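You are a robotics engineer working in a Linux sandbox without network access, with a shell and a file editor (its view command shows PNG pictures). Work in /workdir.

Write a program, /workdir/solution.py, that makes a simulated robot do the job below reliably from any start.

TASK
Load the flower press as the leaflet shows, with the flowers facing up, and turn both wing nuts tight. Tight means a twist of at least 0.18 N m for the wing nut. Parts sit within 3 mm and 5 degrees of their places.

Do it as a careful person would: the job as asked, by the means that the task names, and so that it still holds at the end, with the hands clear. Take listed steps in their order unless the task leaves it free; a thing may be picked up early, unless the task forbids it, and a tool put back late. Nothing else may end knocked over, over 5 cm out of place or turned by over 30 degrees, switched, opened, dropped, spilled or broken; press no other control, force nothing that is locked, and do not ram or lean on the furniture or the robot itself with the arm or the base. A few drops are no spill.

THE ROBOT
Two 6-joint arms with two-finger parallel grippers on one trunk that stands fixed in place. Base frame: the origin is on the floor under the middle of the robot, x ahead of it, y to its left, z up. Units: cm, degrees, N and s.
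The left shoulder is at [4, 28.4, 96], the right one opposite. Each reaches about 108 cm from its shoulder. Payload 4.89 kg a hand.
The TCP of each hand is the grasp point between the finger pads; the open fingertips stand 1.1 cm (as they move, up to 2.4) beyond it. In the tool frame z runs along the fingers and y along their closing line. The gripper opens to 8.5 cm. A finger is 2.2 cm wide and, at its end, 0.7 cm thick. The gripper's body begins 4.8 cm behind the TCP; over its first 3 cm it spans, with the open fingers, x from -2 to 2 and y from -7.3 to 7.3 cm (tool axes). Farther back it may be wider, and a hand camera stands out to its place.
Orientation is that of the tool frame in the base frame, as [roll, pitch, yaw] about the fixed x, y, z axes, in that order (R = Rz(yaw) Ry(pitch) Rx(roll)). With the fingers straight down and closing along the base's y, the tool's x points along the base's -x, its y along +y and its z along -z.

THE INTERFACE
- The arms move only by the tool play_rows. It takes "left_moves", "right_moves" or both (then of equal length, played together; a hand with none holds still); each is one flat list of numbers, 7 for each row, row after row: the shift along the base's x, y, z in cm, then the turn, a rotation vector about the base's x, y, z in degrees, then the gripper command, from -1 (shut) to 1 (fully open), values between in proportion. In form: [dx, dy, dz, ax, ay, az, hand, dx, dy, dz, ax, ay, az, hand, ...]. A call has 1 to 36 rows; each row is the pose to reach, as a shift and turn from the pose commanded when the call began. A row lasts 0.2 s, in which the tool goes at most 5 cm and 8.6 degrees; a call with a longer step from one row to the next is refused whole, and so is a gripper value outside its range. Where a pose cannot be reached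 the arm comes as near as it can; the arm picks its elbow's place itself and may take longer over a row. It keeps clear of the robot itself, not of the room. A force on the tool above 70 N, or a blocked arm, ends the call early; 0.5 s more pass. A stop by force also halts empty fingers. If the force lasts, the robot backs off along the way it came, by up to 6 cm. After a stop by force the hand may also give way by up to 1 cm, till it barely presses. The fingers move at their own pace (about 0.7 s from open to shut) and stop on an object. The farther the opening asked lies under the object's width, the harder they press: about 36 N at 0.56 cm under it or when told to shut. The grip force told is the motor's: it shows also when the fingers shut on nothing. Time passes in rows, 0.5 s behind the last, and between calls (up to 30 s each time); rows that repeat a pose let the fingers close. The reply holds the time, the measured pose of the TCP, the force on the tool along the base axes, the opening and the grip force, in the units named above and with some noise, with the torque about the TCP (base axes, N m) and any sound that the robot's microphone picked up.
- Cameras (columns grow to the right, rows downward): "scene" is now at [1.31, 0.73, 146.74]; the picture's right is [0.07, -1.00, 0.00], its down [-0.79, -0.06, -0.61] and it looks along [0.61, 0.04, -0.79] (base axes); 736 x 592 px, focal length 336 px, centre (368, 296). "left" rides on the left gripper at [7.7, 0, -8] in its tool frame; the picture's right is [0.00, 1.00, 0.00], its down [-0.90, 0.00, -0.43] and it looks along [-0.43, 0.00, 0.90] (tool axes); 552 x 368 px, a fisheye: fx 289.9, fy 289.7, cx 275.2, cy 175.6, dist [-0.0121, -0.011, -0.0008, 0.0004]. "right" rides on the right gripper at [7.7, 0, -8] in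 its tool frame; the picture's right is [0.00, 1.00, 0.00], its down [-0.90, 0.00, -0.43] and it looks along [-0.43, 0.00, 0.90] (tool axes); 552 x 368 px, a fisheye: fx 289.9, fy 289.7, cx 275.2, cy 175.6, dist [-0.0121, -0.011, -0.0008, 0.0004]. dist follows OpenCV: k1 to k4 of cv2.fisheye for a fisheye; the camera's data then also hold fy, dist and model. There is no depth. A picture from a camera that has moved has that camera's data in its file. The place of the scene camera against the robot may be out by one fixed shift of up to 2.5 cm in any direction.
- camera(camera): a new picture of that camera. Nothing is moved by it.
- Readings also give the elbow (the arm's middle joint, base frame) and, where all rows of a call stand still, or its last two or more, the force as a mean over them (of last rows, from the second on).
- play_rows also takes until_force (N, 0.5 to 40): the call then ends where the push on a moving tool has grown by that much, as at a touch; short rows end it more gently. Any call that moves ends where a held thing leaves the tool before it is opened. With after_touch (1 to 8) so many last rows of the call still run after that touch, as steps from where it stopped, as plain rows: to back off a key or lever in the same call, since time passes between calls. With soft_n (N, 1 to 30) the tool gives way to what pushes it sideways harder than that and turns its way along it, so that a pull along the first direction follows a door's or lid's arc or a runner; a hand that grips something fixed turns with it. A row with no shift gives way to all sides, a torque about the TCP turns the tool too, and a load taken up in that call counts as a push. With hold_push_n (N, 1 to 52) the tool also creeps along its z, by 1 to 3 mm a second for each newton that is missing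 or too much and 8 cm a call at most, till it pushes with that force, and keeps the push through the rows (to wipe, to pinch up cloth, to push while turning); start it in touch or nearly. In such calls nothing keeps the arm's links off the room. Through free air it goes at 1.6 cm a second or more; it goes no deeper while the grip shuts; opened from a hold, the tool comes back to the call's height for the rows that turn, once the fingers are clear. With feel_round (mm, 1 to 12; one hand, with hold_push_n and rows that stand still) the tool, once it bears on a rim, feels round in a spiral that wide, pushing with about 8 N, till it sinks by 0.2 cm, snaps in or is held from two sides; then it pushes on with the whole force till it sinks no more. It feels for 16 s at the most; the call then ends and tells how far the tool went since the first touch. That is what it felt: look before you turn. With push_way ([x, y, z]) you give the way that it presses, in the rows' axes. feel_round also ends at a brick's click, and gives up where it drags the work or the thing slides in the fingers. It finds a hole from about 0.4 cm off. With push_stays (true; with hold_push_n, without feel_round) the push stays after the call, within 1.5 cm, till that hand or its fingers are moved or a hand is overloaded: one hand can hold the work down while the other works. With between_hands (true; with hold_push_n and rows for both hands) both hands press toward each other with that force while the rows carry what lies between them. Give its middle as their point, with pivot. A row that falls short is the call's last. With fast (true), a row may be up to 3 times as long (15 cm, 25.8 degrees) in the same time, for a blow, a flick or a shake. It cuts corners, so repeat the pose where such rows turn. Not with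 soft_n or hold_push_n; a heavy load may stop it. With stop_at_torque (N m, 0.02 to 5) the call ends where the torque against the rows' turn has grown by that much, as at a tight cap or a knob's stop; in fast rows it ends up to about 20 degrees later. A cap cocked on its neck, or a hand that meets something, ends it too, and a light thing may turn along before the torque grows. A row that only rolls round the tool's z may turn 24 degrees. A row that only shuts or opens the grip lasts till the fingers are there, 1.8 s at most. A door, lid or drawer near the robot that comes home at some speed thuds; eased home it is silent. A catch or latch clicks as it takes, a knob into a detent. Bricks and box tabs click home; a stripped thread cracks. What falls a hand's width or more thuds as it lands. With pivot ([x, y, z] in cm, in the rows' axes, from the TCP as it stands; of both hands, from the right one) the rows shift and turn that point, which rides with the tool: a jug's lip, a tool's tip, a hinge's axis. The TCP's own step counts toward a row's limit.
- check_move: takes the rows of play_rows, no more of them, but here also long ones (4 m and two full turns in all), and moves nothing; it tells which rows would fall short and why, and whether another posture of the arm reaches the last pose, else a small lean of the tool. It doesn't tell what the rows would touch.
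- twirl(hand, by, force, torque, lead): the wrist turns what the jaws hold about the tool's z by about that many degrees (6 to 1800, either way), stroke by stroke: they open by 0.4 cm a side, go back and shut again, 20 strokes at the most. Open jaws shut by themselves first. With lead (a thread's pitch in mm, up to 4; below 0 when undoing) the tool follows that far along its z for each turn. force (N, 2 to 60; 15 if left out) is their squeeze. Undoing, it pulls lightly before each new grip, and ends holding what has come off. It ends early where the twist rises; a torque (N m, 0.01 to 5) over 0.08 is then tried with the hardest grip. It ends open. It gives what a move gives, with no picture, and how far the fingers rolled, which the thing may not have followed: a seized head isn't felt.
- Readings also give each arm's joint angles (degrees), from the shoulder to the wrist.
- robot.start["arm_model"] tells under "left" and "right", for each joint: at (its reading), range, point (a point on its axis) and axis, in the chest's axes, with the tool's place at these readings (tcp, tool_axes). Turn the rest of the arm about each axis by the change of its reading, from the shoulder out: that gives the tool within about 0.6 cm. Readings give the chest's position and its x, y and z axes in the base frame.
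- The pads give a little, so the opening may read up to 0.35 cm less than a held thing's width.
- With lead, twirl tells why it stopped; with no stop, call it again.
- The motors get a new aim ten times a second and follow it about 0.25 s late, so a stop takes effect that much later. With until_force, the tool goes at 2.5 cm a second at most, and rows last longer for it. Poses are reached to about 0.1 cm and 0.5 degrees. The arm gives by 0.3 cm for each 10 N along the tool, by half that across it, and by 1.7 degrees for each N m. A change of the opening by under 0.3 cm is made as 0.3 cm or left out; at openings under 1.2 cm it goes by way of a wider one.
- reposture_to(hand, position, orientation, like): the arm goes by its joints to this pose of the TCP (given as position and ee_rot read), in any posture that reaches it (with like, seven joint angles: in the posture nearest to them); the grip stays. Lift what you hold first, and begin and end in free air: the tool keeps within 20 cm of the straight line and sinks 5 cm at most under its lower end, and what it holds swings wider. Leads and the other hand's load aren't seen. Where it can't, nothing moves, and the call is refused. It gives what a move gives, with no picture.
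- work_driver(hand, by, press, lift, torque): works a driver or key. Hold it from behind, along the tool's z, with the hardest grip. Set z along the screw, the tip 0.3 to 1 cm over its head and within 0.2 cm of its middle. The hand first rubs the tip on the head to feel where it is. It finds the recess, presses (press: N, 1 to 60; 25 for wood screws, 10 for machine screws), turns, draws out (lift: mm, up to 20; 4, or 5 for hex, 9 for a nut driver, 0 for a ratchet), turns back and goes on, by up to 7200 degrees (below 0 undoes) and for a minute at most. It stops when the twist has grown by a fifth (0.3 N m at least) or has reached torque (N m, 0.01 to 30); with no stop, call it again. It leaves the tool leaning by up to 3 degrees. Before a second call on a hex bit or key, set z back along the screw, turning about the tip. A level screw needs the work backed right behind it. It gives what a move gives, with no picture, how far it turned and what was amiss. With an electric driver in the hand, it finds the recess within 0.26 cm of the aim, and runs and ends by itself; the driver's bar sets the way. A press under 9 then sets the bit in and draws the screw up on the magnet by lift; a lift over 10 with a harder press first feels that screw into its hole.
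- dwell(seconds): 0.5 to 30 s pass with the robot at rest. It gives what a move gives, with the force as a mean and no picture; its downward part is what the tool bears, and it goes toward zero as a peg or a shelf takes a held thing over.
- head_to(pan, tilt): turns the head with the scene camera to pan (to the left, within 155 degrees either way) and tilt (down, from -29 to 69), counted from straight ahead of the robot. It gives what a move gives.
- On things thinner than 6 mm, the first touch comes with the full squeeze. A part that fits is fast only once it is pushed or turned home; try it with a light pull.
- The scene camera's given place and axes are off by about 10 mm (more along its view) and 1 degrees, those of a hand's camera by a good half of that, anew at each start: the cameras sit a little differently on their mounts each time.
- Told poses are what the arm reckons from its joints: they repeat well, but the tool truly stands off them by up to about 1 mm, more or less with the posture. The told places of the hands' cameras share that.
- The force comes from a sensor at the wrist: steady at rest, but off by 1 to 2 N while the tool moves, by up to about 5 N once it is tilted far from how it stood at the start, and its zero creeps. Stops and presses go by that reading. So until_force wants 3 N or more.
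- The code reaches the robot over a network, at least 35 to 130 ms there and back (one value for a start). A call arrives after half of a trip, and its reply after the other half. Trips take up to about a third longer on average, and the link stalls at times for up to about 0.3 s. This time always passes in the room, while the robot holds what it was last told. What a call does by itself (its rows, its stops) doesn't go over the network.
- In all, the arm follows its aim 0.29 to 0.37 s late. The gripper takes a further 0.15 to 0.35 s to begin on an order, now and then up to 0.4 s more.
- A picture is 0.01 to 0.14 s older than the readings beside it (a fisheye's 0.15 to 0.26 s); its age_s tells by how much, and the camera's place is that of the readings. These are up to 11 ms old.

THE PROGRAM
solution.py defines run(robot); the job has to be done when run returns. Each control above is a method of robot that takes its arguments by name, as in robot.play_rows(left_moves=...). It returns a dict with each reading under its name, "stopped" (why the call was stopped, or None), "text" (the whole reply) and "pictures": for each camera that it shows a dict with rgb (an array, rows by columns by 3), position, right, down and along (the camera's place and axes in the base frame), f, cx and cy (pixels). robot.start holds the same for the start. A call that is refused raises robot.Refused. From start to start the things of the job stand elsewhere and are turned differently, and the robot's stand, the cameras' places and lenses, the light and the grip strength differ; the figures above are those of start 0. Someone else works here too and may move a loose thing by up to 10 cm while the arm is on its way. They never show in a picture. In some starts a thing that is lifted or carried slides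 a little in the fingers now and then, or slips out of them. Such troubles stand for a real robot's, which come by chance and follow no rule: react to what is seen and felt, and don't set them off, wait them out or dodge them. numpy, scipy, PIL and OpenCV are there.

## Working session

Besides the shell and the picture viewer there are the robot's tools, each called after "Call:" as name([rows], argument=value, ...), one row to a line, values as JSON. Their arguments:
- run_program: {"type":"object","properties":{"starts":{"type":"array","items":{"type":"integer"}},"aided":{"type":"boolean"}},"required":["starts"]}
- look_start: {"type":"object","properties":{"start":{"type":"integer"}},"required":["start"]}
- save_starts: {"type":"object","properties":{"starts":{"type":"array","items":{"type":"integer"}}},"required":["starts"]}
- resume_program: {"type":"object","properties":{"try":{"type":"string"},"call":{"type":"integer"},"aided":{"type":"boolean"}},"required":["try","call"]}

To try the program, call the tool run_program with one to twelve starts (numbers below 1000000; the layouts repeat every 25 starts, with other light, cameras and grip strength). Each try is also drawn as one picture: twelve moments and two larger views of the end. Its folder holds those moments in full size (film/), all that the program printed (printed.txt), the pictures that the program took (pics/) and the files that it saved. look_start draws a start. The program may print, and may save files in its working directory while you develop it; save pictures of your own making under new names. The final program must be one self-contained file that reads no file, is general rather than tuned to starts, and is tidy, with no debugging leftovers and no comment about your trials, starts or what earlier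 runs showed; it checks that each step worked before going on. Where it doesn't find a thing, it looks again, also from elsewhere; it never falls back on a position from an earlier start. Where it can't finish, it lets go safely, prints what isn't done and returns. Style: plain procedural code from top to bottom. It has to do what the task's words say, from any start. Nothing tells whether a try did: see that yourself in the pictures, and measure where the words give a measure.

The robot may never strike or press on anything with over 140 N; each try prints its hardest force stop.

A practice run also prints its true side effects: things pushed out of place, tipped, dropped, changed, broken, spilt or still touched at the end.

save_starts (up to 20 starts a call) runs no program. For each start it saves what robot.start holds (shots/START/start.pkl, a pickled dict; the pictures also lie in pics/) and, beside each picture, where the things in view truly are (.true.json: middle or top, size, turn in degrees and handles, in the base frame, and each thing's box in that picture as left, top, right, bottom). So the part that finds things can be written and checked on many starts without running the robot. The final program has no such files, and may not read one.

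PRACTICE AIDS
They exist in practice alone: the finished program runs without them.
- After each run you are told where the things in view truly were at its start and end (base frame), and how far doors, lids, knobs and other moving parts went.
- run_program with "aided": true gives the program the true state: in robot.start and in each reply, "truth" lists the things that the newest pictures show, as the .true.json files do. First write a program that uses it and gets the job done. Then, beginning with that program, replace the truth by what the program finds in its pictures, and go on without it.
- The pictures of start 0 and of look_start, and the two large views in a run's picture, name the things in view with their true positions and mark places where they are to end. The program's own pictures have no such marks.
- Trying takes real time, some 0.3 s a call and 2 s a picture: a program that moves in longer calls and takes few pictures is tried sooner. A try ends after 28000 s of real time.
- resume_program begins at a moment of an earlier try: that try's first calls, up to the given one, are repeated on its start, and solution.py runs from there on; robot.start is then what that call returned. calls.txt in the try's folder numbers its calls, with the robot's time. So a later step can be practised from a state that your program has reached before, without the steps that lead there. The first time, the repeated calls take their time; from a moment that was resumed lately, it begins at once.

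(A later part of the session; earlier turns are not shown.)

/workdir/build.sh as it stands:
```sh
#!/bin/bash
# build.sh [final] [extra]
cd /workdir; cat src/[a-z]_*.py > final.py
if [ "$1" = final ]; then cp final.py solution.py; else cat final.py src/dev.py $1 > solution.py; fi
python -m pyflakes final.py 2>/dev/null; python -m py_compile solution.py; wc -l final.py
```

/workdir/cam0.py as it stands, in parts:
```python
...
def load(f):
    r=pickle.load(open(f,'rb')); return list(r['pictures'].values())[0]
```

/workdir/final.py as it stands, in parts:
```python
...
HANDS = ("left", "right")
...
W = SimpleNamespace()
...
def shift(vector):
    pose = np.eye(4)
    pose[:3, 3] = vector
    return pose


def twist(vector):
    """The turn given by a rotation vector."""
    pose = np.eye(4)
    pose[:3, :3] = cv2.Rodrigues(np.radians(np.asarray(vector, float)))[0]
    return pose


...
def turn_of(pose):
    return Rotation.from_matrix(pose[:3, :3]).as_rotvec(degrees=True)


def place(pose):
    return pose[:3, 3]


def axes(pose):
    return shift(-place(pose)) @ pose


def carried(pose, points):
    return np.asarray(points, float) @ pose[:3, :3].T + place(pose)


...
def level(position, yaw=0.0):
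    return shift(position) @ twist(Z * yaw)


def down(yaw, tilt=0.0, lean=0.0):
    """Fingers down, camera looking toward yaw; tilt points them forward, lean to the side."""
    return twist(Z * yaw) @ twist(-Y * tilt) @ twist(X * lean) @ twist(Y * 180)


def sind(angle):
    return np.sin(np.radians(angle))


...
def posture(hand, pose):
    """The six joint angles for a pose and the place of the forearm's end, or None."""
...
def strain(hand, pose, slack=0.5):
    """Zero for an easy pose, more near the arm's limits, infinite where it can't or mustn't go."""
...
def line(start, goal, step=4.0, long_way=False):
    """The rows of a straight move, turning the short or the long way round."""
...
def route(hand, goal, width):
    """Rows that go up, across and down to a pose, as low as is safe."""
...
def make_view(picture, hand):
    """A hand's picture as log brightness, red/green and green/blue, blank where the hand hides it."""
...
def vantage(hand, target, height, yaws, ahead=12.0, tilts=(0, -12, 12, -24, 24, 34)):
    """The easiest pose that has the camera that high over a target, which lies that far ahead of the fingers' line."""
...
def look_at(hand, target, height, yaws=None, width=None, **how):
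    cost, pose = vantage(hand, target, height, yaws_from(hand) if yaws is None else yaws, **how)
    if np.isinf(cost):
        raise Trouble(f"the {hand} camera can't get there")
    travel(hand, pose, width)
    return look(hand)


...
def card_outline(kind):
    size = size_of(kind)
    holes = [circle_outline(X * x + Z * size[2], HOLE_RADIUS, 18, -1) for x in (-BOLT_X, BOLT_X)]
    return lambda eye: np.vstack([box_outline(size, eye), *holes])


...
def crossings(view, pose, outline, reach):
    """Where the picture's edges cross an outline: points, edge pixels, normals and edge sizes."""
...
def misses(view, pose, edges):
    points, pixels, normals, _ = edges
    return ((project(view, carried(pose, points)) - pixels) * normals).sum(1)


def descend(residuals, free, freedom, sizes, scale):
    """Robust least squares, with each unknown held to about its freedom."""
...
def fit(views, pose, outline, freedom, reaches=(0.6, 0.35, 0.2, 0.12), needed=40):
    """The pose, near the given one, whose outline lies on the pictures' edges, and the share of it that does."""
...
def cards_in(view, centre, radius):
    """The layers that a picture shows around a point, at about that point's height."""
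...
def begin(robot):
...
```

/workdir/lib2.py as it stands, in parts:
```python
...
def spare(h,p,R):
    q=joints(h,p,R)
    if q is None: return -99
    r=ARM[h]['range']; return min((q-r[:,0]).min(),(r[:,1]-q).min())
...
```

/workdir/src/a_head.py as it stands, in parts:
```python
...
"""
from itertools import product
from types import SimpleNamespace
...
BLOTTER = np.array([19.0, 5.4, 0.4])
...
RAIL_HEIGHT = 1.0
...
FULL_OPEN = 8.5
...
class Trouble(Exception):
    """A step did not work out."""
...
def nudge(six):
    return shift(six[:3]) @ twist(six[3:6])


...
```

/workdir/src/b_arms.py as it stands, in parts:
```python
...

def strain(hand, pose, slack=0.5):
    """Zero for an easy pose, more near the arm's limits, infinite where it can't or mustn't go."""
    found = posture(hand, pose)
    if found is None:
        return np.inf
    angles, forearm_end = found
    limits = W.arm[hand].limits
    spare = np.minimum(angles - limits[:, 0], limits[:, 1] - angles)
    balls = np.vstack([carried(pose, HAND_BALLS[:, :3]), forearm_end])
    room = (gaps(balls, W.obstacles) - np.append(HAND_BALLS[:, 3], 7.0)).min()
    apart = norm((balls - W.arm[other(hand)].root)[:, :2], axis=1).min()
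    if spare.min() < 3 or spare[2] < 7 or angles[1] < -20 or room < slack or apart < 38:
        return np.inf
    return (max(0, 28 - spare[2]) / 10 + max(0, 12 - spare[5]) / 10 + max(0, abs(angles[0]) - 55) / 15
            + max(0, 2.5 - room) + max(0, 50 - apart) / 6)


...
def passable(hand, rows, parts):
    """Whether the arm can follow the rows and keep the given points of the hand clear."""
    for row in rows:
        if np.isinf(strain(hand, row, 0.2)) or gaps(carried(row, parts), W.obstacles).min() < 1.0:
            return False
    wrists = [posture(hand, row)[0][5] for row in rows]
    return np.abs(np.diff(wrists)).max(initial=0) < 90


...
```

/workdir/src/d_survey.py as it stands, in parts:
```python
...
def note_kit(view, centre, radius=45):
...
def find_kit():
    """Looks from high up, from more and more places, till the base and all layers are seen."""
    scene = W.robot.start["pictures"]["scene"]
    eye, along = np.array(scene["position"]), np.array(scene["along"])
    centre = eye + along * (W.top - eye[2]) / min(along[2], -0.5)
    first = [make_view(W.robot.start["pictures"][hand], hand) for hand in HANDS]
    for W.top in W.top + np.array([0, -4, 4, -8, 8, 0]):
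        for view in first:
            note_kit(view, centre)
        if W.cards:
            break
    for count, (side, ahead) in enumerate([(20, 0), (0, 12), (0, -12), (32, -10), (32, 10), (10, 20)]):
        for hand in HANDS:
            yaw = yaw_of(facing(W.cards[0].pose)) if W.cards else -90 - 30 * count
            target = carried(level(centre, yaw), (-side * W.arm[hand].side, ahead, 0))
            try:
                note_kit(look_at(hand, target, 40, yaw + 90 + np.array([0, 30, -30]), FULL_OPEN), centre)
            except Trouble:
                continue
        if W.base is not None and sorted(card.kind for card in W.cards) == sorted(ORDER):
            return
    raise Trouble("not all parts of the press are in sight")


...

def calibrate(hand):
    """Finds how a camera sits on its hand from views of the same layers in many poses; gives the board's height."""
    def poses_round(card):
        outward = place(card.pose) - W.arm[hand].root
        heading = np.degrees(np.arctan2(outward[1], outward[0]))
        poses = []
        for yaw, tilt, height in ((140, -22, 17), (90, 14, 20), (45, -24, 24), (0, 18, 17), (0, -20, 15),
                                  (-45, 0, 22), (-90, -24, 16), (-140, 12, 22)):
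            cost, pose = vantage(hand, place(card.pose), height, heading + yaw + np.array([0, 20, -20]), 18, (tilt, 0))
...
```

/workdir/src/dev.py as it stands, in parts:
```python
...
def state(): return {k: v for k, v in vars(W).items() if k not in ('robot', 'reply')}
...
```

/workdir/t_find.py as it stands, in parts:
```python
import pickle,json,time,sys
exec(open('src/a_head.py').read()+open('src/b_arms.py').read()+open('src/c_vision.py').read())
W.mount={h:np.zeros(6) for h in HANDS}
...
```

```bash
cd /workdir; ls runs/024_start18 runs/024_start18/pics; cat runs/024_start18/calls.txt | cut -c1-200; cat mont.py; python mont.py m.png 3 1 0 runs/024_start18/pics/*left.png runs/024_start18/pics/*right.png
```

```text
runs/024_start18:
calls.txt
film
film.png
p001.pkl
p002.pkl
p003.pkl
p004.pkl
p005.pkl
pics
printed.txt
solution.py

runs/024_start18/pics:
000_left.json
000_left.png
000_right.json
000_right.png
000_scene.json
000_scene.png
004_left.json
004_left.png
007_left.json
007_left.png
010_left.json
010_left.png
013_left.json
013_left.png
016_left.json
016_left.png
1 8.8 s play_rows
2 11.2 s play_rows
3 11.3 s camera
4 18.1 s play_rows
5 18.2 s camera
6 25.0 s play_rows
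7 25.1 s camera
8 31.2 s play_rows
9 31.3 s camera
10 37.1 s play_rows
11 37.3 s camera
import sys,cv2,numpy as np
# mont.py out cols scale rot files...
out,cols,sc,rot=sys.argv[1],int(sys.argv[2]),float(sys.argv[3]),int(sys.argv[4])
ims=[]
for f in sys.argv[5:]:
    im=cv2.imread(f)
    if rot: im=im[::-1,::-1].copy()
    im=cv2.resize(im,None,fx=sc,fy=sc,interpolation=cv2.INTER_CUBIC if sc>1 else cv2.INTER_AREA)
    cv2.putText(im,f.split('/')[-1][:-4],(4,14),0,0.5,(0,255,0),1)
    ims.append(im)
H=max(i.shape[0] for i in ims);W=max(i.shape[1] for i in ims)
ims=[cv2.copyMakeBorder(i,0,H-i.shape[0],0,W-i.shape[1],0) for i in ims]
while len(ims)%cols: ims.append(np.zeros_like(ims[0]))
cv2.imwrite(out,np.vstack([np.hstack(ims[i:i+cols]) for i in range(0,len(ims),cols)]))
```

View /workdir/m.png

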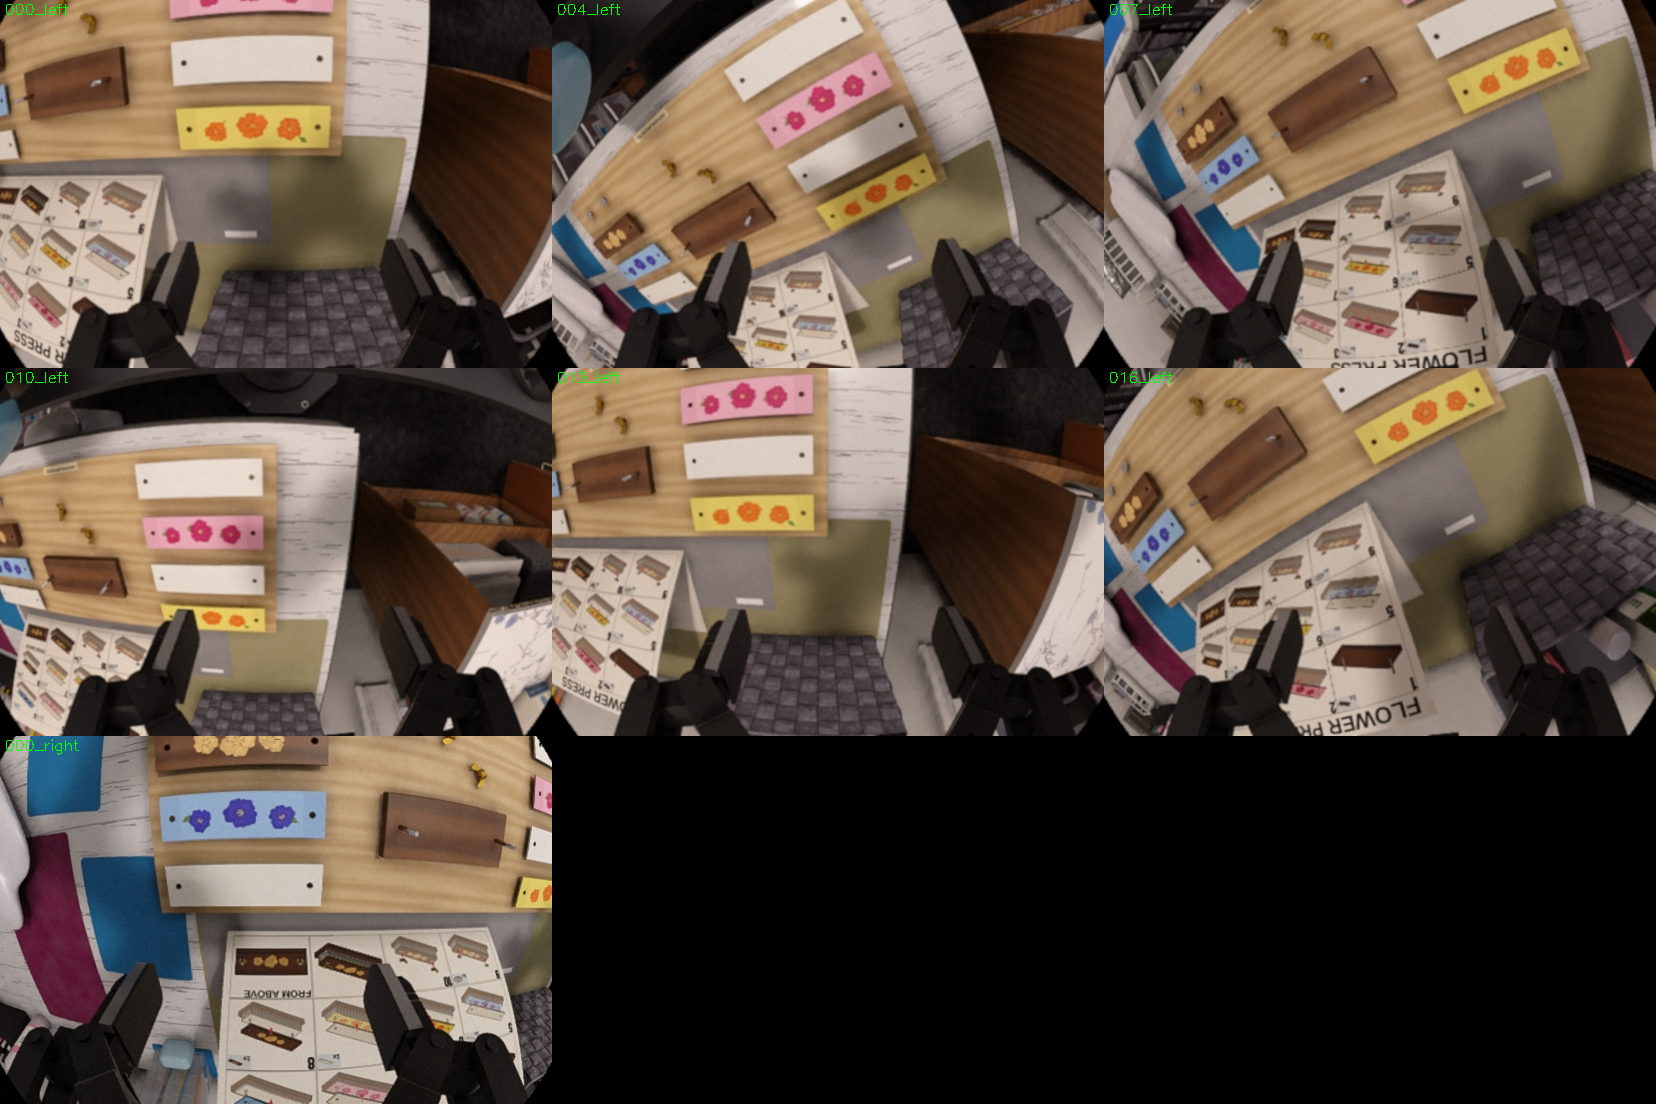

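```bash
cd /workdir; cat t_plan.py | head -50; cat > t_a.py <<'E'
import pickle,sys,numpy as np
from final import *
st=pickle.load(open('shots/18/start.pkl','rb'))
R=SimpleNamespace(start=st)
begin(R)
scene=st['pictures']['scene']; eye,along=np.array(scene['position']),np.array(scene['along'])
centre=eye+along*(75-eye[2])/min(along[2],-.5); print(centre)
for hand in HANDS:
    t=carried(level(centre,-90),(-20*W.arm[hand].side,0,0))
    c,p=vantage(hand,t,40,np.array([0,30,-30]))
    print(hand,t,c, None if p is None else place(p), W.arm[hand].root)
    home=shift(W.arm[hand].root + (32, 22 * W.arm[hand].side, 20)) @ down(40 * W.arm[hand].side)
    for g in (p,home):
        try: print(len(route(hand,g,8.5)))
        except Exception as e: print(e)
E
python t_a.py
```

```text
import pickle,json,time,sys
exec(open('final.py').read())
def layout(s):
    st=pickle.load(open(f'shots/{s}/start.pkl','rb')); th={}
    for c in ['scene','left','right']:
        for t in json.load(open(f'shots/{s}/pics/000_{c}.true.json'))['things']: th[(t['name'],tuple(t['centre']))]=t
    begin(SimpleNamespace(start=st)); th=list(th.values())
    pl=[t for t in th if t['name']=='press plate'][0]; B=level((*pl['centre'][:2],75),pl['yaw'])@shift((-26.5,4.1,0))
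    W.cards=[SimpleNamespace(kind=k,pose=B@shift((x,y,1))) for k,x,y in [('plain',-26.5,-12.5),('pink',-26.5,-4.1),('plain',-26.5,4.3),('yellow',-26.5,12.7),('plate',26.5,-4.1),('blue',26.5,4.3),('plain',26.5,12.7)]]
    b=[t for t in th if t['name']=='press base'][0]; W.base=level(b['centre'],b['yaw']); lay_out_board(); return th
if __name__=='__main__':
  for s in range(25):
    layout(s); o=''; t0=time.time()
    for kind in ORDER:
        for _ in range(2):
            cards=[c for c in W.cards if c.kind==kind]
            plans=[(*plan_direct(c),c,True) for c in cards]
            if min(p[0] for p in plans)>4: plans+=[(*plan_staging(c),c,False) for c in cards]
            cost,hand,grip,goal,card,direct=min(plans,key=lambda p:p[0])
            if np.isinf(cost): o+=f' {kind}:NONE'; break
            W.worker=hand; z=grip[:3,2]
            o+=f" {kind[:3]}:{hand[0]}{cost:.1f}"+(f"t{tilt_of(grip):.0f}" if tilt_of(grip)>1 else '')+('' if direct else f"S(o{grip[0,3]:.0f},l{z[1]*57:.0f})")
            if direct: W.stack.append(kind); W.way=goal; W.cards=[c for c in W.cards if c is not card]; survey_obstacles(); break
            card.pose=goal; survey_obstacles()
    print(s,o,f'{time.time()-t0:.0f}s')
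[ 42.4434484  -31.30896805  75.        ]
left [ 42.4434484  -11.30896805  75.        ] 1.256305212865848 [ 41.74866873 -10.90783682 107.        ] [ 5.99 42.   96.02]
6
the left arm has no way there
right [ 42.4434484  -51.30896805  75.        ] 0.05 [ 41.74866873 -51.71009928 107.        ] [  5.99 -42.    96.02]
6
8
```

```bash
cd /workdir; cat >> t_a.py <<'E'
hand='left'
print(place(W.aim[hand]))
home=shift(W.arm[hand].root + (32, 22 * W.arm[hand].side, 20)) @ down(40 * W.arm[hand].side)
for r in line(shift(Z*8)@W.aim[hand],home): print(place(r).round(0), posture(hand,r)[0].round(0), strain(hand,r))
print(W.arm[hand].limits, W.arm['right'].limits)
E
python t_a.py | tail -40
```

```text
[ 42.4434484  -31.30896805  75.        ]
left [ 42.4434484  -11.30896805  75.        ] 1.256305212865848 [ 41.74866873 -10.90783682 107.        ] [ 5.99 42.   96.02]
6
the left arm has no way there
right [ 42.4434484  -51.30896805  75.        ] 0.05 [ 41.74866873 -51.71009928 107.        ] [  5.99 -42.    96.02]
6
8
[ 55.51  -7.91 101.86]
[ 55.  -4. 110.] [32. 23. 68. 91. 90. 34.] 0.0
[ 54.  -0. 111.] [29. 18. 74. 92. 90. 34.] 0.0
[ 53.   3. 111.] [27. 14. 80. 93. 90. 33.] 0.0
[ 52.   7. 111.] [24.  9. 85. 94. 90. 32.] 0.0
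[ 51.  11. 111.] [20.  5. 89. 94. 90. 31.] 0.0
[ 50.  15. 112.] [17.  1. 93. 94. 90. 29.] 0.0
[ 49.  19. 112.] [13. -3. 96. 93. 90. 27.] 0.0
[ 48.  22. 112.] [ 8. -6. 99. 92. 90. 25.] 0.0
[ 47.  26. 113.] [  3. -10. 101.  91.  90.  22.] 0.0
[ 46.  30. 113.] [ -2. -13. 103.  90.  90.  19.] 0.0
[ 45.  34. 113.] [ -8. -15. 104.  89.  90.  16.] 0.0
[ 44.  38. 114.] [-14. -18. 105.  88.  90.  12.] 0.0
[ 44.  41. 114.] [-20. -19. 106.  87.  90.   8.] 0.0
[ 43.  45. 114.] [-26. -20. 106.  86.  90.   3.] inf
[ 42.  49. 115.] [-33. -21. 106.  85.  90.  -1.] inf
[ 41.  53. 115.] [-39. -21. 106.  85.  90.  -5.] inf
[ 40.  56. 115.] [-44. -20. 105.  85.  90.  -9.] inf
[ 39.  60. 116.] [-50. -19. 104.  85.  90. -12.] 0.0
[ 38.  64. 116.] [-55. -17. 102.  85.  90. -15.] 0.0
[[-170.  170.]
 [ -95.  112.]
 [   2.  164.]
 [ -66.  273.]
 [-170.  170.]
 [-175.  175.]] [[-170.  170.]
 [ -95.  112.]
 [   2.  164.]
 [ -66.  273.]
 [-170.  170.]
 [-175.  175.]]
```

```bash
cd /workdir; python - <<'E'
import re
s=open('src/b_arms.py').read()
s=s.replace("""    if spare.min() < 3 or spare[2] < 7 or angles[1] < -20 or room < slack or apart < 38:
""","""    elbow_in = angles[1] < 0 and sind(angles[0]) * sind(angles[1]) > 0.32
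    if spare.min() < 3 or spare[2] < 7 or angles[1] < -32 or elbow_in or room < slack or apart < 38:
""")
s=s.replace("(32, 22 * W.arm[hand].side, 20)) @ down(40 * W.arm[hand].side)","(38, 22 * W.arm[hand].side, 20)) @ down(40 * W.arm[hand].side)")
open('src/b_arms.py','w').write(s)
E
./build.sh
```

```text
979 final.py
```

Call:
run_program(starts=[18], aided=true)

```text
start 18: the program crashed; ended at 82 s after 30 calls; force stops 0; side effects: none; picture: runs/025_start18/film.png
truly, at the start (base frame, cm): press base middle [49.0, -38.0, 78.2], turned -90.0 degrees; pink flower blotter middle [39.9, -11.5, 76.2], turned -90.0 degrees; plain blotter middle [48.3, -11.5, 76.2], turned -90.0 degrees; blue flower blotter middle [48.3, -64.5, 76.2], turned -90.0 degrees; plain blotter middle [31.5, -11.5, 76.2], turned -90.0 degrees; yellow flower blotter middle [56.7, -11.5, 76.3], turned -90.0 degrees; plain blotter middle [56.7, -64.5, 76.3], turned -90.0 degrees; press plate middle [39.9, -64.5, 76.6], turned -90.0 degrees; washer middle [32.0, -60.5, 75.9], turned -90.0 degrees; washer middle [32.0, -68.5, 75.9], turned -90.0 degrees; wing nut middle [35.8, -39.1, 75.7], turned -2.0 degrees; wing nut middle [40.5, -33.6, 75.8], turned 28.0 degrees; flower press leaflet middle [73.5, -46.0, 87.4], turned -90.0 degrees; cling film box middle [85.4, -0.5, 93.2], turned -180.0 degrees; stencil wallet middle [85.0, -14.5, 90.7], turned -180.0 degrees; baking paper roll middle [86.5, -5.5, 88.8], turned -180.0 degrees
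truly, at the end (base frame, cm): press base middle [49.0, -38.0, 78.2], turned -90.0 degrees; pink flower blotter middle [39.9, -11.5, 76.2], turned -90.0 degrees; plain blotter middle [48.3, -11.5, 76.2], turned -90.0 degrees; blue flower blotter middle [48.3, -64.5, 76.2], turned -90.0 degrees; plain blotter middle [31.5, -11.5, 76.2], turned -90.0 degrees; yellow flower blotter middle [56.7, -11.5, 76.3], turned -90.0 degrees; plain blotter middle [56.7, -64.5, 76.3], turned -90.0 degrees; press plate middle [39.9, -64.5, 76.6], turned -90.0 degrees; washer middle [32.0, -60.5, 75.9], turned -90.0 degrees; washer middle [32.0, -68.5, 75.9], turned -90.0 degrees; wing nut middle [35.8, -39.1, 75.7], turned -2.0 degrees; wing nut middle [40.5, -33.6, 75.8], turned 28.0 degrees; flower pressing board middle [44.0, -38.0, 75.1], turned -90.0 degrees; grey silicone mat middle [52.8, -40.2, 74.1], turned 180.0 degrees
[6 p2] find_kit [('plain', [49.0, -10.9, 75.3]), ('yellow', [57.4, -10.8, 75.3]), ('blue', [48.0, -65.2, 76.3]), ('plain', [56.5, -65.2, 76.5]), ('pink', [40.8, -11.3, 75.3]), ('plain', [32.4, -11.4, 75.2]), ('plate', [39.7, -65.3, 76.2])] base [48.77, -38.86, 75.37] y90.02 t0.0
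[30 p13] real time 98 cpu 15
Traceback (most recent call last):
  File "solution.py", line 1033, in run
    try: _run(Spy(robot))
         ~~~~^^^^^^^^^^^^
  File "solution.py", line 974, in run
    W.top = np.mean([calibrate(hand) for hand in HANDS])
                     ~~~~~~~~~^^^^^^
  File "solution.py", line 1014, in g
    try: r = f(*a, **k)
             ~^^^^^^^^^
  File "solution.py", line 688, in calibrate
    travel(hand, pose, FULL_OPEN)
    ~~~~~~^^^^^^^^^^^^^^^^^^^^^^^
  File "solution.py", line 327, in travel
    play(hand, route(hand, goal, W.width[hand] if width is None else width), width)
               ~~~~~^^^^^^^^^^^^^^^^^^^^^^^^^^^^^^^^^^^^^^^^^^^^^^^^^^^^^^^
  File "solution.py", line 253, in route
    raise Trouble(f"the {hand} arm has no way there")
<run_path>.Trouble: the left arm has no way there
```

```bash
cd /workdir; cat > dry.py <<'E'
"""Dry run: perfect kinematics, vision answers with the belief."""
import pickle,json,time,sys,os
exec(open('final.py').read())
class Fake:
    def __init__(s,st): s.start=st; s.rows=0; s.calls=0; s.state={k:v for k,v in st.items() if k!='pictures'}
    def play_rows(s,**kw):
        for h in HANDS:
            if h+'_moves' in kw:
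                r=np.array(kw[h+'_moves']).reshape(-1,7); p=W.aim[h]; q=shift(place(p)+r[-1,:3])@twist(r[-1,3:6])@axes(p)
                prev=np.zeros(7)
                for x in r:
                    assert norm(x[:3]-prev[:3])<=5.001*(3 if kw.get('fast') else 1),(x,prev)
                    a=norm(turn_of(twist(x[3:6])@twist(-prev[3:6]))); assert a<=8.601*(3 if kw.get('fast') else 1) or (a<=24 and norm(x[:3]-prev[:3])<.05),(a,x,prev); prev=x
                s.state[h+'_position']=place(q).tolist(); s.state[h+'_ee_rot']=Rotation.from_matrix(q[:3,:3]).as_euler('xyz',degrees=True).tolist()
                s.state[h+'_gripper_width']=(r[-1,6]+1)*4.25; s.rows+=len(r)
        s.calls+=1
        return dict(s.state,stopped=None,text='')
def layout(s):
    st=pickle.load(open(f'shots/{s}/start.pkl','rb')); th={}
    for c in ['scene','left','right']:
        for t in json.load(open(f'shots/{s}/pics/000_{c}.true.json'))['things']: th[(t['name'],tuple(t['centre']))]=t
    begin(Fake(st)); th=list(th.values())
    pl=[t for t in th if t['name']=='press plate'][0]; B=level((*pl['centre'][:2],75),pl['yaw'])@shift((-26.5,4.1,0))
    cards=[SimpleNamespace(kind=k,pose=B@shift((x,y,1)),merit=1) for k,x,y in [('plain',-26.5,-12.5),('pink',-26.5,-4.1),('plain',-26.5,4.3),('yellow',-26.5,12.7),('plate',26.5,-4.1),('blue',26.5,4.3),('plain',26.5,12.7)]]
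    b=[t for t in th if t['name']=='press base'][0]
    return th,B,cards,level((*b['centre'][:2],75),b['yaw'])
E
cat > t_a.py <<'E'
exec(open('dry.py').read())
s=pickle.load(open('runs/025_start18/p013.pkl','rb')); 
layout(18); vars(W).update(pickle.loads(s['W']))
hand='left'
print(posture(hand,W.aim[hand])[0].round(0), place(W.aim[hand]))
def comfort(card):
        return (abs(norm((place(card.pose) - W.arm[hand].root)[:2]) - 55)
                + 1.5 * abs(carried(inv(W.board), place(card.pose))[1] + 3) + 30 * (card.kind == "plate"))
for card in sorted(W.cards,key=comfort)[:2]:
        outward = place(card.pose) - W.arm[hand].root; print(card.kind,place(card.pose))
        heading = np.degrees(np.arctan2(outward[1], outward[0]))
        for yaw, tilt, height in ((140, -22, 17), (90, 14, 20), (45, -24, 24), (0, 18, 17), (0, -20, 15), (-45, 0, 22), (-90, -24, 16), (-140, 12, 22)):
            cost, pose = vantage(hand, place(card.pose), height, heading + yaw + np.array([0, 20, -20]), 18, (tilt, 0))
            print(yaw,tilt,round(cost,1), None if pose is None else (place(pose).round(0),posture(hand,pose)[0].round(0)))
E
python t_a.py; python mont.py m.png 4 0.7 0 $(ls runs/025_start18/pics/*left.png | tail -12)
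```

```text
[ 44.  40.  84. 104.  78.   0.] [ 36.92384288 -13.85744373  81.01318024]
pink [ 40.78331779 -11.31584089  76.        ]
140 -22 0.4 (array([41., -6., 83.]), array([ 32.,  25., 117., 152.,  70., 117.]))
90 14 3.4 (array([ 42., -11.,  88.]), array([ 44.,  28.,  95., 123.,  90.,  57.]))
45 -24 0.3 (array([ 47., -10.,  90.]), array([34., 36., 77., 95., 74., 40.]))
0 18 1.0 (array([40., -9., 88.]), array([ 39.,  21., 114., 149.,  79., -37.]))
0 -20 1.0 (array([ 45., -14.,  81.]), array([43., 47., 71., 98., 88.,  6.]))
-45 0 1.0 (array([ 40., -12.,  90.]), array([ 45.,  26.,  94., 121.,  90., -77.]))
-90 -24 4.1 (array([ 35., -11.,  82.]), array([  55.,   30.,  117.,  168.,  107., -117.]))
-140 12 0.4 (array([ 44., -11.,  92.]), array([  39.,   30.,   84.,  105.,   82., -138.]))
plain [ 32.37803961 -11.39927222  76.        ]
140 -22 1.4 (array([34., -6., 83.]), array([ 37.,  21., 124., 154.,  70., 115.]))
90 14 5.6 (array([33., -9., 88.]), array([ 45.,  17., 116., 142.,  83.,  52.]))
45 -24 1.3 (array([ 39., -11.,  90.]), array([40., 31., 85., 98., 74., 39.]))
0 18 1.7 (array([32., -9., 88.]), array([ 44.,  16., 120., 151.,  79., -38.]))
0 -20 3.9 (array([ 37., -14.,  81.]), array([ 44.,  40.,  84., 104.,  78.,   0.]))
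-45 0 1.8 (array([ 32., -12.,  90.]), array([ 51.,  21., 102., 123.,  90., -77.]))
-90 -24 7.0 (array([ 32., -14.,  84.]), array([ 52.,  33.,  91., 112.,  88., -82.]))
-140 12 1.7 (array([ 36., -12.,  92.]), array([  45.,   25.,   92.,  107.,   82., -139.]))
```

View /workdir/m.png

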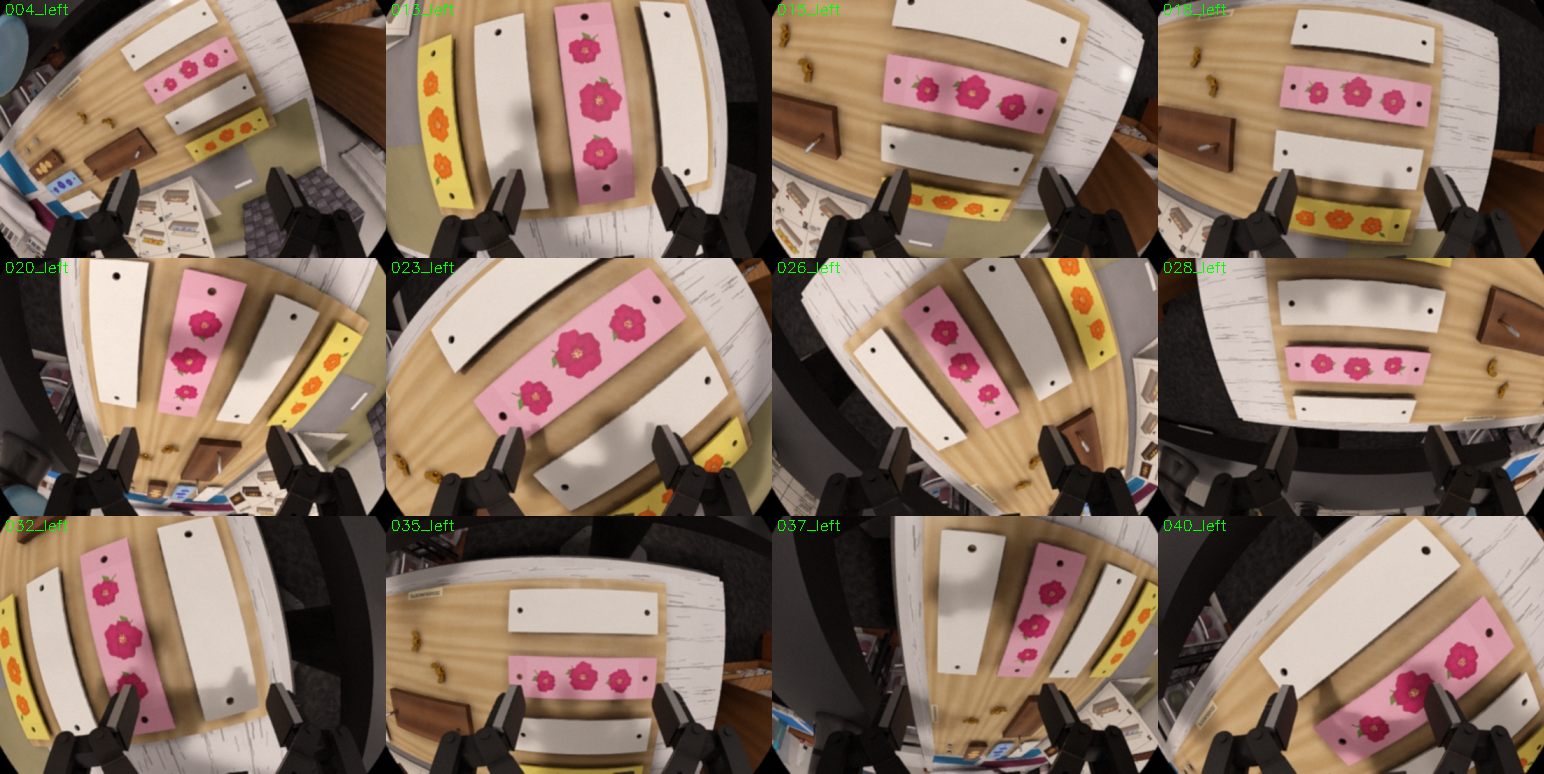

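```bash
cd /workdir; cat >> dry.py <<'E'
def replay(path, mount=None):
    s=pickle.load(open(path,'rb')); vars(W).update(pickle.loads(s['W'])); W.reply=s['reply']
    if mount is not None: W.mount[s['hand']]=np.array(mount)
    v=make_view(s['pic'],s['hand']); v.rgb=s['pic']['rgb']; v.truth=s['truth']; v.hand=s['hand']; v.ctx=s['ctx']; return v
E
cat > t_a.py <<'E'
exec(open('dry.py').read())
layout(18)
for n in range(3,14):
    view=replay(f'runs/025_start18/p{n:03d}.pkl'); o=''
    for card in W.cards:
        if card.pose[1,3]<-40: continue
        t0=time.time()
        pose, share = fit([view], card.pose, card_outline(card.kind), (2, 2, 1, 2, 2, 3), (1.2, 0.7, 0.35, 0.2), needed=90)
        o+=f' {card.kind[:3]} {share:.2f} {(place(pose)-place(card.pose)).round(1)}'
    print(n,o)
E
python t_a.py
```

```text
3  pla 0.45 [ 1.  -0.2 -0.6] yel 0.63 [ 3.4 -2.2 -5.1] pin 0.47 [ 0.8 -1.   1.7] pla 0.00 [0. 0. 0.]
4  pla 0.90 [-0.   0.3 -0.7] yel 0.85 [ 0.3  0.4 -1.1] pin 0.99 [-0.3  0.6 -0.7] pla 0.99 [-0.3  0.7 -0.6]
5  pla 0.92 [-0.3  0.2 -1.1] yel 0.87 [ 0.6  0.9 -2.8] pin 0.99 [-0.6  0.5 -1. ] pla 0.89 [-0.6  0.5 -1. ]
6  pla 0.71 [-0.8  0.8  1.2] yel 0.73 [-0.3  0.7  0. ] pin 0.66 [-0.1  0.1  0.1] pla 0.82 [-0.  -0.5 -0.2]
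7  pla 0.91 [ 0.2 -0.4 -1. ] yel 0.00 [0. 0. 0.] pin 0.99 [-0.1 -0.1 -1. ] pla 0.95 [-0.2 -0.2 -1.1]
8  pla 0.93 [-0.6 -1.7 -0.7] yel 0.94 [-0.3 -2.  -1.1] pin 0.66 [-0.7  0.3  0.7] pla 0.75 [0.1 0.2 1. ]
9  pla 0.44 [ 0.9 -0.5  0.8] yel 0.00 [0. 0. 0.] pin 0.63 [-0.5 -0.2  0.9] pla 0.86 [-0.4 -0.3  1. ]
10  pla 0.47 [ 1.9 -0.2 -1.6] yel 0.00 [0. 0. 0.] pin 0.47 [ 0.9  0.3 -0.8] pla 0.69 [ 0.2 -2.6  5.3]
11  pla 0.70 [-0.8  0.1 -0.1] yel 0.00 [0. 0. 0.] pin 0.94 [-0.5  0.5 -1.1] pla 0.96 [-0.5  0.5 -1. ]
12  pla 0.64 [-1.4  0.9  1.9] yel 0.92 [-0.5 -0.8 -0. ] pin 0.96 [-0.  -1.2 -0.6] pla 0.68 [-0.2  0.1  0.1]
13  pla 0.00 [0. 0. 0.] yel 0.00 [0. 0. 0.] pin 0.90 [-0.1 -0.2 -1.1] pla 0.96 [-0.2 -0.2 -1.1]
```

```bash
cd /workdir; cat > t_a.py <<'E'
exec(open('dry.py').read())
layout(18)
for n in range(3,14):
    view=replay(f'runs/025_start18/p{n:03d}.pkl'); o=''; t0=time.time()
    for h in (0,):
      for c in cards_in(view,place(W.cards[4].pose)+Z*(0.4+h),14):
        k=min(W.cards,key=lambda k:norm(place(k.pose)-place(c.pose)))
        o+=f' {c.kind[:3]} {(place(c.pose)-place(k.pose)).round(1)}'
    print(n,o,round(time.time()-t0,1))
E
python t_a.py
```

```text
3  pin [-1.5  0.4 -1. ] yel [-1.4  0.1 -0.9] 0.3
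4  pla [-0.1  0.3 -0.7] pin [-0.3  0.6 -0.7] pla [-0.3  0.7 -0.6] 0.4
5  pin [-0.6  0.5 -1. ] pla [-0.3  0.2 -1. ] 0.4
6  pla [ 0.2 -1.4 -0.4] pin [-0.1 -1.1 -0.4] pla [-0.1 -1.2 -0.5] 0.4
7  pin [-0.1 -0.1 -1. ] 0.4
8  pin [-0.8 -1.3 -0.8] pla [-0.6 -1.7 -0.6] 0.4
9  0.4
10  pla [-1.3  0.2 -1. ] 0.4
11  pla [-0.5  0.5 -1. ] pin [-0.5  0.5 -1.1] 0.3
12  pin [-0.  -1.2 -0.5] pla [ 0.2 -1.5 -0.5] 0.4
13  pla [-0.2 -0.2 -1.1] 0.3
```

```bash
cd /workdir; python - <<'E'
s=open('src/d_survey.py').read()
i=s.index('def calibrate(hand):')
s=s[:i]+'''def adjust(hand, seen):
    """Fits the camera's seat on its hand and the layers' poses together to the edges seen."""
    def residuals(trial):
        for view, _, _ in seen:
            view.pose = view.told @ nudge(trial[1:7])
        poses = {index: W.cards[index].pose @ nudge(trial[7 + 6 * rank:]) for rank, index in enumerate(used)}
        return trial[0] + np.concatenate([misses(view, poses[index], edges) for view, index, edges in seen])

    used = sorted({index for _, index, _ in seen})
    freedom = np.array([0.3, 0.5, 0.5, 0.5, 0.6, 0.6, 0.6] + [2, 2, 2, 0.1, 0.1, 3] * len(used))
    free = np.concatenate([[0], W.mount[hand], np.zeros(6 * len(used))])
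    for scale in (8.0, 2.0, 0.7):
        free = descend(residuals, free, freedom, np.concatenate([edges[3] for _, _, edges in seen]), scale)
    W.mount[hand] = free[1:7]
    for rank, index in enumerate(used):
        W.cards[index].pose = W.cards[index].pose @ nudge(free[7 + 6 * rank:])
    return [W.cards[index] for index in used]


def cards_seen(hand, views, centre):
    """The edges of the known layers around a point in each of the views."""
    seen = []
    for view in views:
        view.pose = view.told @ nudge(W.mount[hand])
        found = cards_in(view, centre + Z * BLOTTER[2], 14)
        for index, card in enumerate(W.cards):
            if norm(place(card.pose) - centre) < 12:
                same = [one.pose for one in found if norm(place(one.pose) - place(card.pose)) < 3.5]
                guess = shift(place(same[0])) @ axes(card.pose) if same else card.pose
                pose, share = fit([view], guess, card_outline(card.kind), (2, 2, 1, 2, 2, 3), needed=90)
                if share > 0.9:
                    seen.append((view, index, crossings(view, pose, card_outline(card.kind), 0.12)))
    return seen


def calibrate(hand):
    """Finds how a camera sits on its hand from views of some layers in many poses; gives the board's height."""
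    def comfort(card):
        return (abs(norm((place(card.pose) - W.arm[hand].root)[:2]) - 55)
                + 1.5 * abs(carried(inv(W.board), place(card.pose))[1] + 3) + 30 * (card.kind == "plate"))

    for card in sorted(W.cards, key=comfort)[:4]:
        centre, views = place(card.pose), []
        heading = np.degrees(np.arctan2(*(centre - W.arm[hand].root)[1::-1]))
        for yaw, tilt, height in ((140, -22, 17), (90, 14, 20), (45, -24, 24), (0, 18, 17), (0, -20, 15),
                                  (-45, 0, 22), (-90, -24, 16), (-140, 12, 22)):
            with suppress(Trouble):
                views.append(look_at(hand, centre, height, heading + yaw + np.array([0, 20, -20]), FULL_OPEN,
                                     ahead=18, tilts=(tilt, 0)))
        for enough in (2, 3, 6):
            seen = cards_seen(hand, views, centre)
            if len({id(view) for view, _, _ in seen}) < enough:
                break
            used = adjust(hand, seen)
        else:
            return min(one.pose[2, 3] for one in used) - RAIL_HEIGHT
    raise Trouble(f"the {hand} camera could not be calibrated")


'''
s=s.replace('''            try:
                note_kit(look_at(hand, target, 40, yaw + 90 + np.array([0, 30, -30]), FULL_OPEN), centre)
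            except Trouble:
                continue
''','''            with suppress(Trouble):
                note_kit(look_at(hand, target, 40, yaw + 90 + np.array([0, 30, -30]), FULL_OPEN), centre)
''')
open('src/d_survey.py','w').write(s)
s=open('src/a_head.py').read()
s=s.replace("from itertools import product","from contextlib import suppress\nfrom itertools import product")
open('src/a_head.py','w').write(s)
s=open('src/b_arms.py').read()
s=s.replace('''def strain(hand, pose, slack=0.5):
    """Zero for an easy pose, more near the arm's limits, infinite where it can't or mustn't go."""''','''def strain(hand, pose, margin=1.0):
    """Zero for an easy pose, more near the arm's limits, infinite where it can't or mustn't go."""''')
s=s.replace('''    elbow_in = angles[1] < 0 and sind(angles[0]) * sind(angles[1]) > 0.32
    if spare.min() < 3 or spare[2] < 7 or angles[1] < -32 or elbow_in or room < slack or apart < 38:
        return np.inf
''','''    elbow_in = sind(angles[0]) * sind(min(angles[1], 0))
    if min(spare.min() - 2, (spare[2] - 5) / 2, (angles[1] + 36) / 4, (0.35 - elbow_in) / 0.04,
           (room - 0.2) / 0.3, (apart - 35) / 3) < margin:
        return np.inf
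''')
s=s.replace("np.isinf(strain(hand, row, 0.2))","np.isinf(strain(hand, row, 0.0))")
open('src/b_arms.py','w').write(s)
E
./build.sh; cat > t_a.py <<'E'
exec(open('dry.py').read())
layout(18)
V=[replay(f'runs/025_start18/p{n:03d}.pkl') for n in range(3,10)]
centre=place(W.cards[4].pose)
for k in range(3):
    t0=time.time(); seen=cards_seen('left',V,centre); t1=time.time(); u=adjust('left',seen)
    print(len(seen),len({id(v) for v,_,_ in seen}),W.mount['left'].round(2),[place(c.pose).round(2) for c in u],round(t1-t0,1),round(time.time()-t1,1))
    print(np.sqrt(np.median(np.concatenate([misses(v,W.cards[i].pose,e) for v,i,e in seen])**2)))
V=[replay(f'runs/025_start18/p{n:03d}.pkl') for n in range(8,14)]
for k in range(3):
    t0=time.time(); seen=cards_seen('left',V,centre); t1=time.time(); u=adjust('left',seen)
    print(len(seen),len({id(v) for v,_,_ in seen}),W.mount['left'].round(2),[place(c.pose).round(2) for c in u],round(t1-t0,1),round(time.time()-t1,1))
E
python t_a.py
```

```text
992 final.py
11 6 [-0.59 -0.59 -1.03 -0.25 -0.25  0.03] [array([ 48.24, -11.5 ,  76.  ]), array([ 39.82, -11.57,  75.98]), array([ 31.37, -11.63,  75.99])] 3.2 0.2
0.5180613337515266
13 7 [-0.57 -0.62 -1.03 -0.32 -0.36  0.33] [array([ 48.27, -11.54,  76.  ]), array([ 39.82, -11.57,  75.98]), array([ 31.38, -11.58,  75.97])] 3.0 0.2
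0.5134180030373358
13 7 [-0.57 -0.62 -1.03 -0.32 -0.36  0.34] [array([ 48.27, -11.54,  76.  ]), array([ 39.82, -11.57,  75.99]), array([ 31.38, -11.58,  75.97])] 3.1 0.2
0.5174065926107614
8 5 [-0.65 -0.7  -0.96 -0.41 -0.19  0.33] [array([ 48.2 , -11.53,  75.98]), array([ 39.81, -11.55,  75.92]), array([ 31.39, -11.58,  75.91])] 2.7 0.1
9 5 [-0.67 -0.67 -0.93 -0.36 -0.16  0.26] [array([ 48.28, -11.56,  75.87]), array([ 39.82, -11.56,  75.9 ]), array([ 31.39, -11.6 ,  75.9 ])] 2.7 0.2
10 6 [-0.67 -0.7  -0.92 -0.39 -0.17  0.26] [array([ 48.27, -11.56,  75.87]), array([ 39.81, -11.55,  75.9 ]), array([ 31.38, -11.6 ,  75.89])] 2.5 0.2
```

Call:
run_program(starts=[18], aided=true)

```text
start 18: the program crashed; ended at 466 s after 199 calls; force stops 0; side effects: none; picture: runs/026_start18/film.png
truly, at the start (base frame, cm): press base middle [49.0, -38.0, 78.2], turned -90.0 degrees; pink flower blotter middle [39.9, -11.5, 76.2], turned -90.0 degrees; plain blotter middle [48.3, -11.5, 76.2], turned -90.0 degrees; blue flower blotter middle [48.3, -64.5, 76.2], turned -90.0 degrees; plain blotter middle [31.5, -11.5, 76.2], turned -90.0 degrees; yellow flower blotter middle [56.7, -11.5, 76.3], turned -90.0 degrees; plain blotter middle [56.7, -64.5, 76.3], turned -90.0 degrees; press plate middle [39.9, -64.5, 76.6], turned -90.0 degrees; washer middle [32.0, -60.5, 75.9], turned -90.0 degrees; washer middle [32.0, -68.5, 75.9], turned -90.0 degrees; wing nut middle [35.8, -39.1, 75.7], turned -2.0 degrees; wing nut middle [40.5, -33.6, 75.8], turned 28.0 degrees; flower press leaflet middle [73.5, -46.0, 87.4], turned -90.0 degrees; cling film box middle [85.4, -0.5, 93.2], turned -180.0 degrees; stencil wallet middle [85.0, -14.5, 90.7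], turned -180.0 degrees; baking paper roll middle [86.5, -5.5, 88.8], turned -180.0 degrees
truly, at the end (base frame, cm): press base middle [49.0, -37.9, 78.2], turned -90.0 degrees; pink flower blotter middle [48.9, -37.9, 77.0], turned 90.0 degrees; plain blotter middle [48.9, -37.8, 77.4], turned 90.0 degrees; blue flower blotter middle [48.9, -37.8, 77.8], turned 90.0 degrees; plain blotter middle [48.9, -37.9, 79.0], turned 90.0 degrees; yellow flower blotter middle [48.9, -37.8, 78.6], turned 90.0 degrees; plain blotter middle [48.9, -37.9, 78.2], turned -90.0 degrees; press plate middle [48.9, -38.0, 79.8], turned 90.0 degrees; washer middle [32.0, -60.5, 75.9], turned -90.0 degrees; washer middle [32.0, -68.5, 75.9], turned -90.0 degrees; wing nut middle [35.6, -39.1, 75.7], turned -2.0 degrees; wing nut middle [40.3, -33.7, 75.7], turned 28.0 degrees; flower pressing board middle [44.0, -38.0, 75.1], turned -90.0 degrees; grey silicone mat middle [52.8, -40.2, 74.1], turned -180.0 degrees; flower press leaflet middle [73.5, -46.0, 87.4], turned -90.0 degrees; olive craft mat middle [80.5, -30.7, 74.0], turned -180.0 degrees
0 t0
[159 p45] load_layer yellow -> True
[162 p46] sight_card right plain True [31.47, -11.39, 75.97] y-90.08 t0.0 T[31.5, -11.5, 76.2] y-90.0 t0
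[167 p46] take right w5.41 f28.3 tilt 0 q[32.0, 15.0, 0.0, 139.0, 154.0, 90.0, 122.0]
[170 p47] fit_base [48.99, -37.94, 74.89] y89.93 t0.0 q1.00 T[49.0, -38.0, 78.2] y-90.0 t0
[170 p47] card_in_hand [-0.95, -0.01, 1.74] d[-0.05, -0.01, -0.09] [0.0, 0.2, 0.0] world [55.31, -37.99, 84.05] y-0.19 t0.3 T[55.3, -38.0, 84.2] y0.0 t0
[175 p48] card_in_hand [-1.06, 0.03, 1.71] d[0.11, 0.04, 0.03] [0.0, -0.0, 0.0] world [48.97, -37.86, 80.27] y90.02 t0.1 T[48.9, -37.9, 80.4] y90.0 t0
[180 p49] fit_base [49.02, -37.93, 74.9] y89.93 t0.0 q1.00 T[49.0, -37.9, 78.2] y-90.0 t0
[180 p49] load_layer plain -> True
[182 p50] sight_card right plate True [39.92, -64.57, 75.97] y-90.12 t0.0 T[39.9, -64.5, 76.6] y-90.0 t0
[186 p50] take right w5.41 f28.4 tilt 0 q[-54.0, 15.0, 0.0, 138.0, 153.0, 90.0, -144.0]
[189 p51] fit_base [49.01, -37.92, 74.91] y90.00 t0.0 q1.00 T[49.0, -37.9, 78.2] y-90.0 t0
[189 p51] card_in_hand [-0.92, 0.0, 1.97] d[0.08, -0.0, 0.04] [-0.0, -0.0, 0.1] world [55.27, -37.95, 83.79] y-179.91 t0.2 T[55.2, -37.9, 84.4] y-180.0 t0
[194 p52] card_in_hand [-0.94, -0.06, 1.88] d[-0.02, 0.07, 0.09] [-0.0, 0.1, 0.0] world [48.97, -37.94, 80.37] y89.90 t0.1 T[48.9, -38.0, 80.9] y90.0 t0
[199 p53] fit_base [48.99, -37.91, 74.92] y89.96 t0.0 q0.92 T[49.0, -37.9, 78.2] y-90.0 t0
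Trying again: the layer does not lie on the stack
[199 p53] real time 844 cpu 53
Traceback (most recent call last):
  File "solution.py", line 1046, in run
    try: _run(Spy(robot))
         ~~~~^^^^^^^^^^^^
  File "solution.py", line 990, in run
    persist(load_layer, kind)
    ~~~~~~~^^^^^^^^^^^^^^^^^^
  File "solution.py", line 974, in persist
    if step(*arguments):
       ~~~~^^^^^^^^^^^^
  File "solution.py", line 1027, in g
    try: r = f(*a, **k)
             ~^^^^^^^^^
  File "solution.py", line 939, in load_layer
    confirm_card(hand, card, goal)
    ~~~~~~~~~~~~^^^^^^^^^^^^^^^^^^
  File "solution.py", line 1027, in g
    try: r = f(*a, **k)
             ~^^^^^^^^^
  File "solution.py", line 915, in confirm_card
    raise Trouble("the layer does not lie on the stack")
<run_path>.Trouble: the layer does not lie on the stack
```

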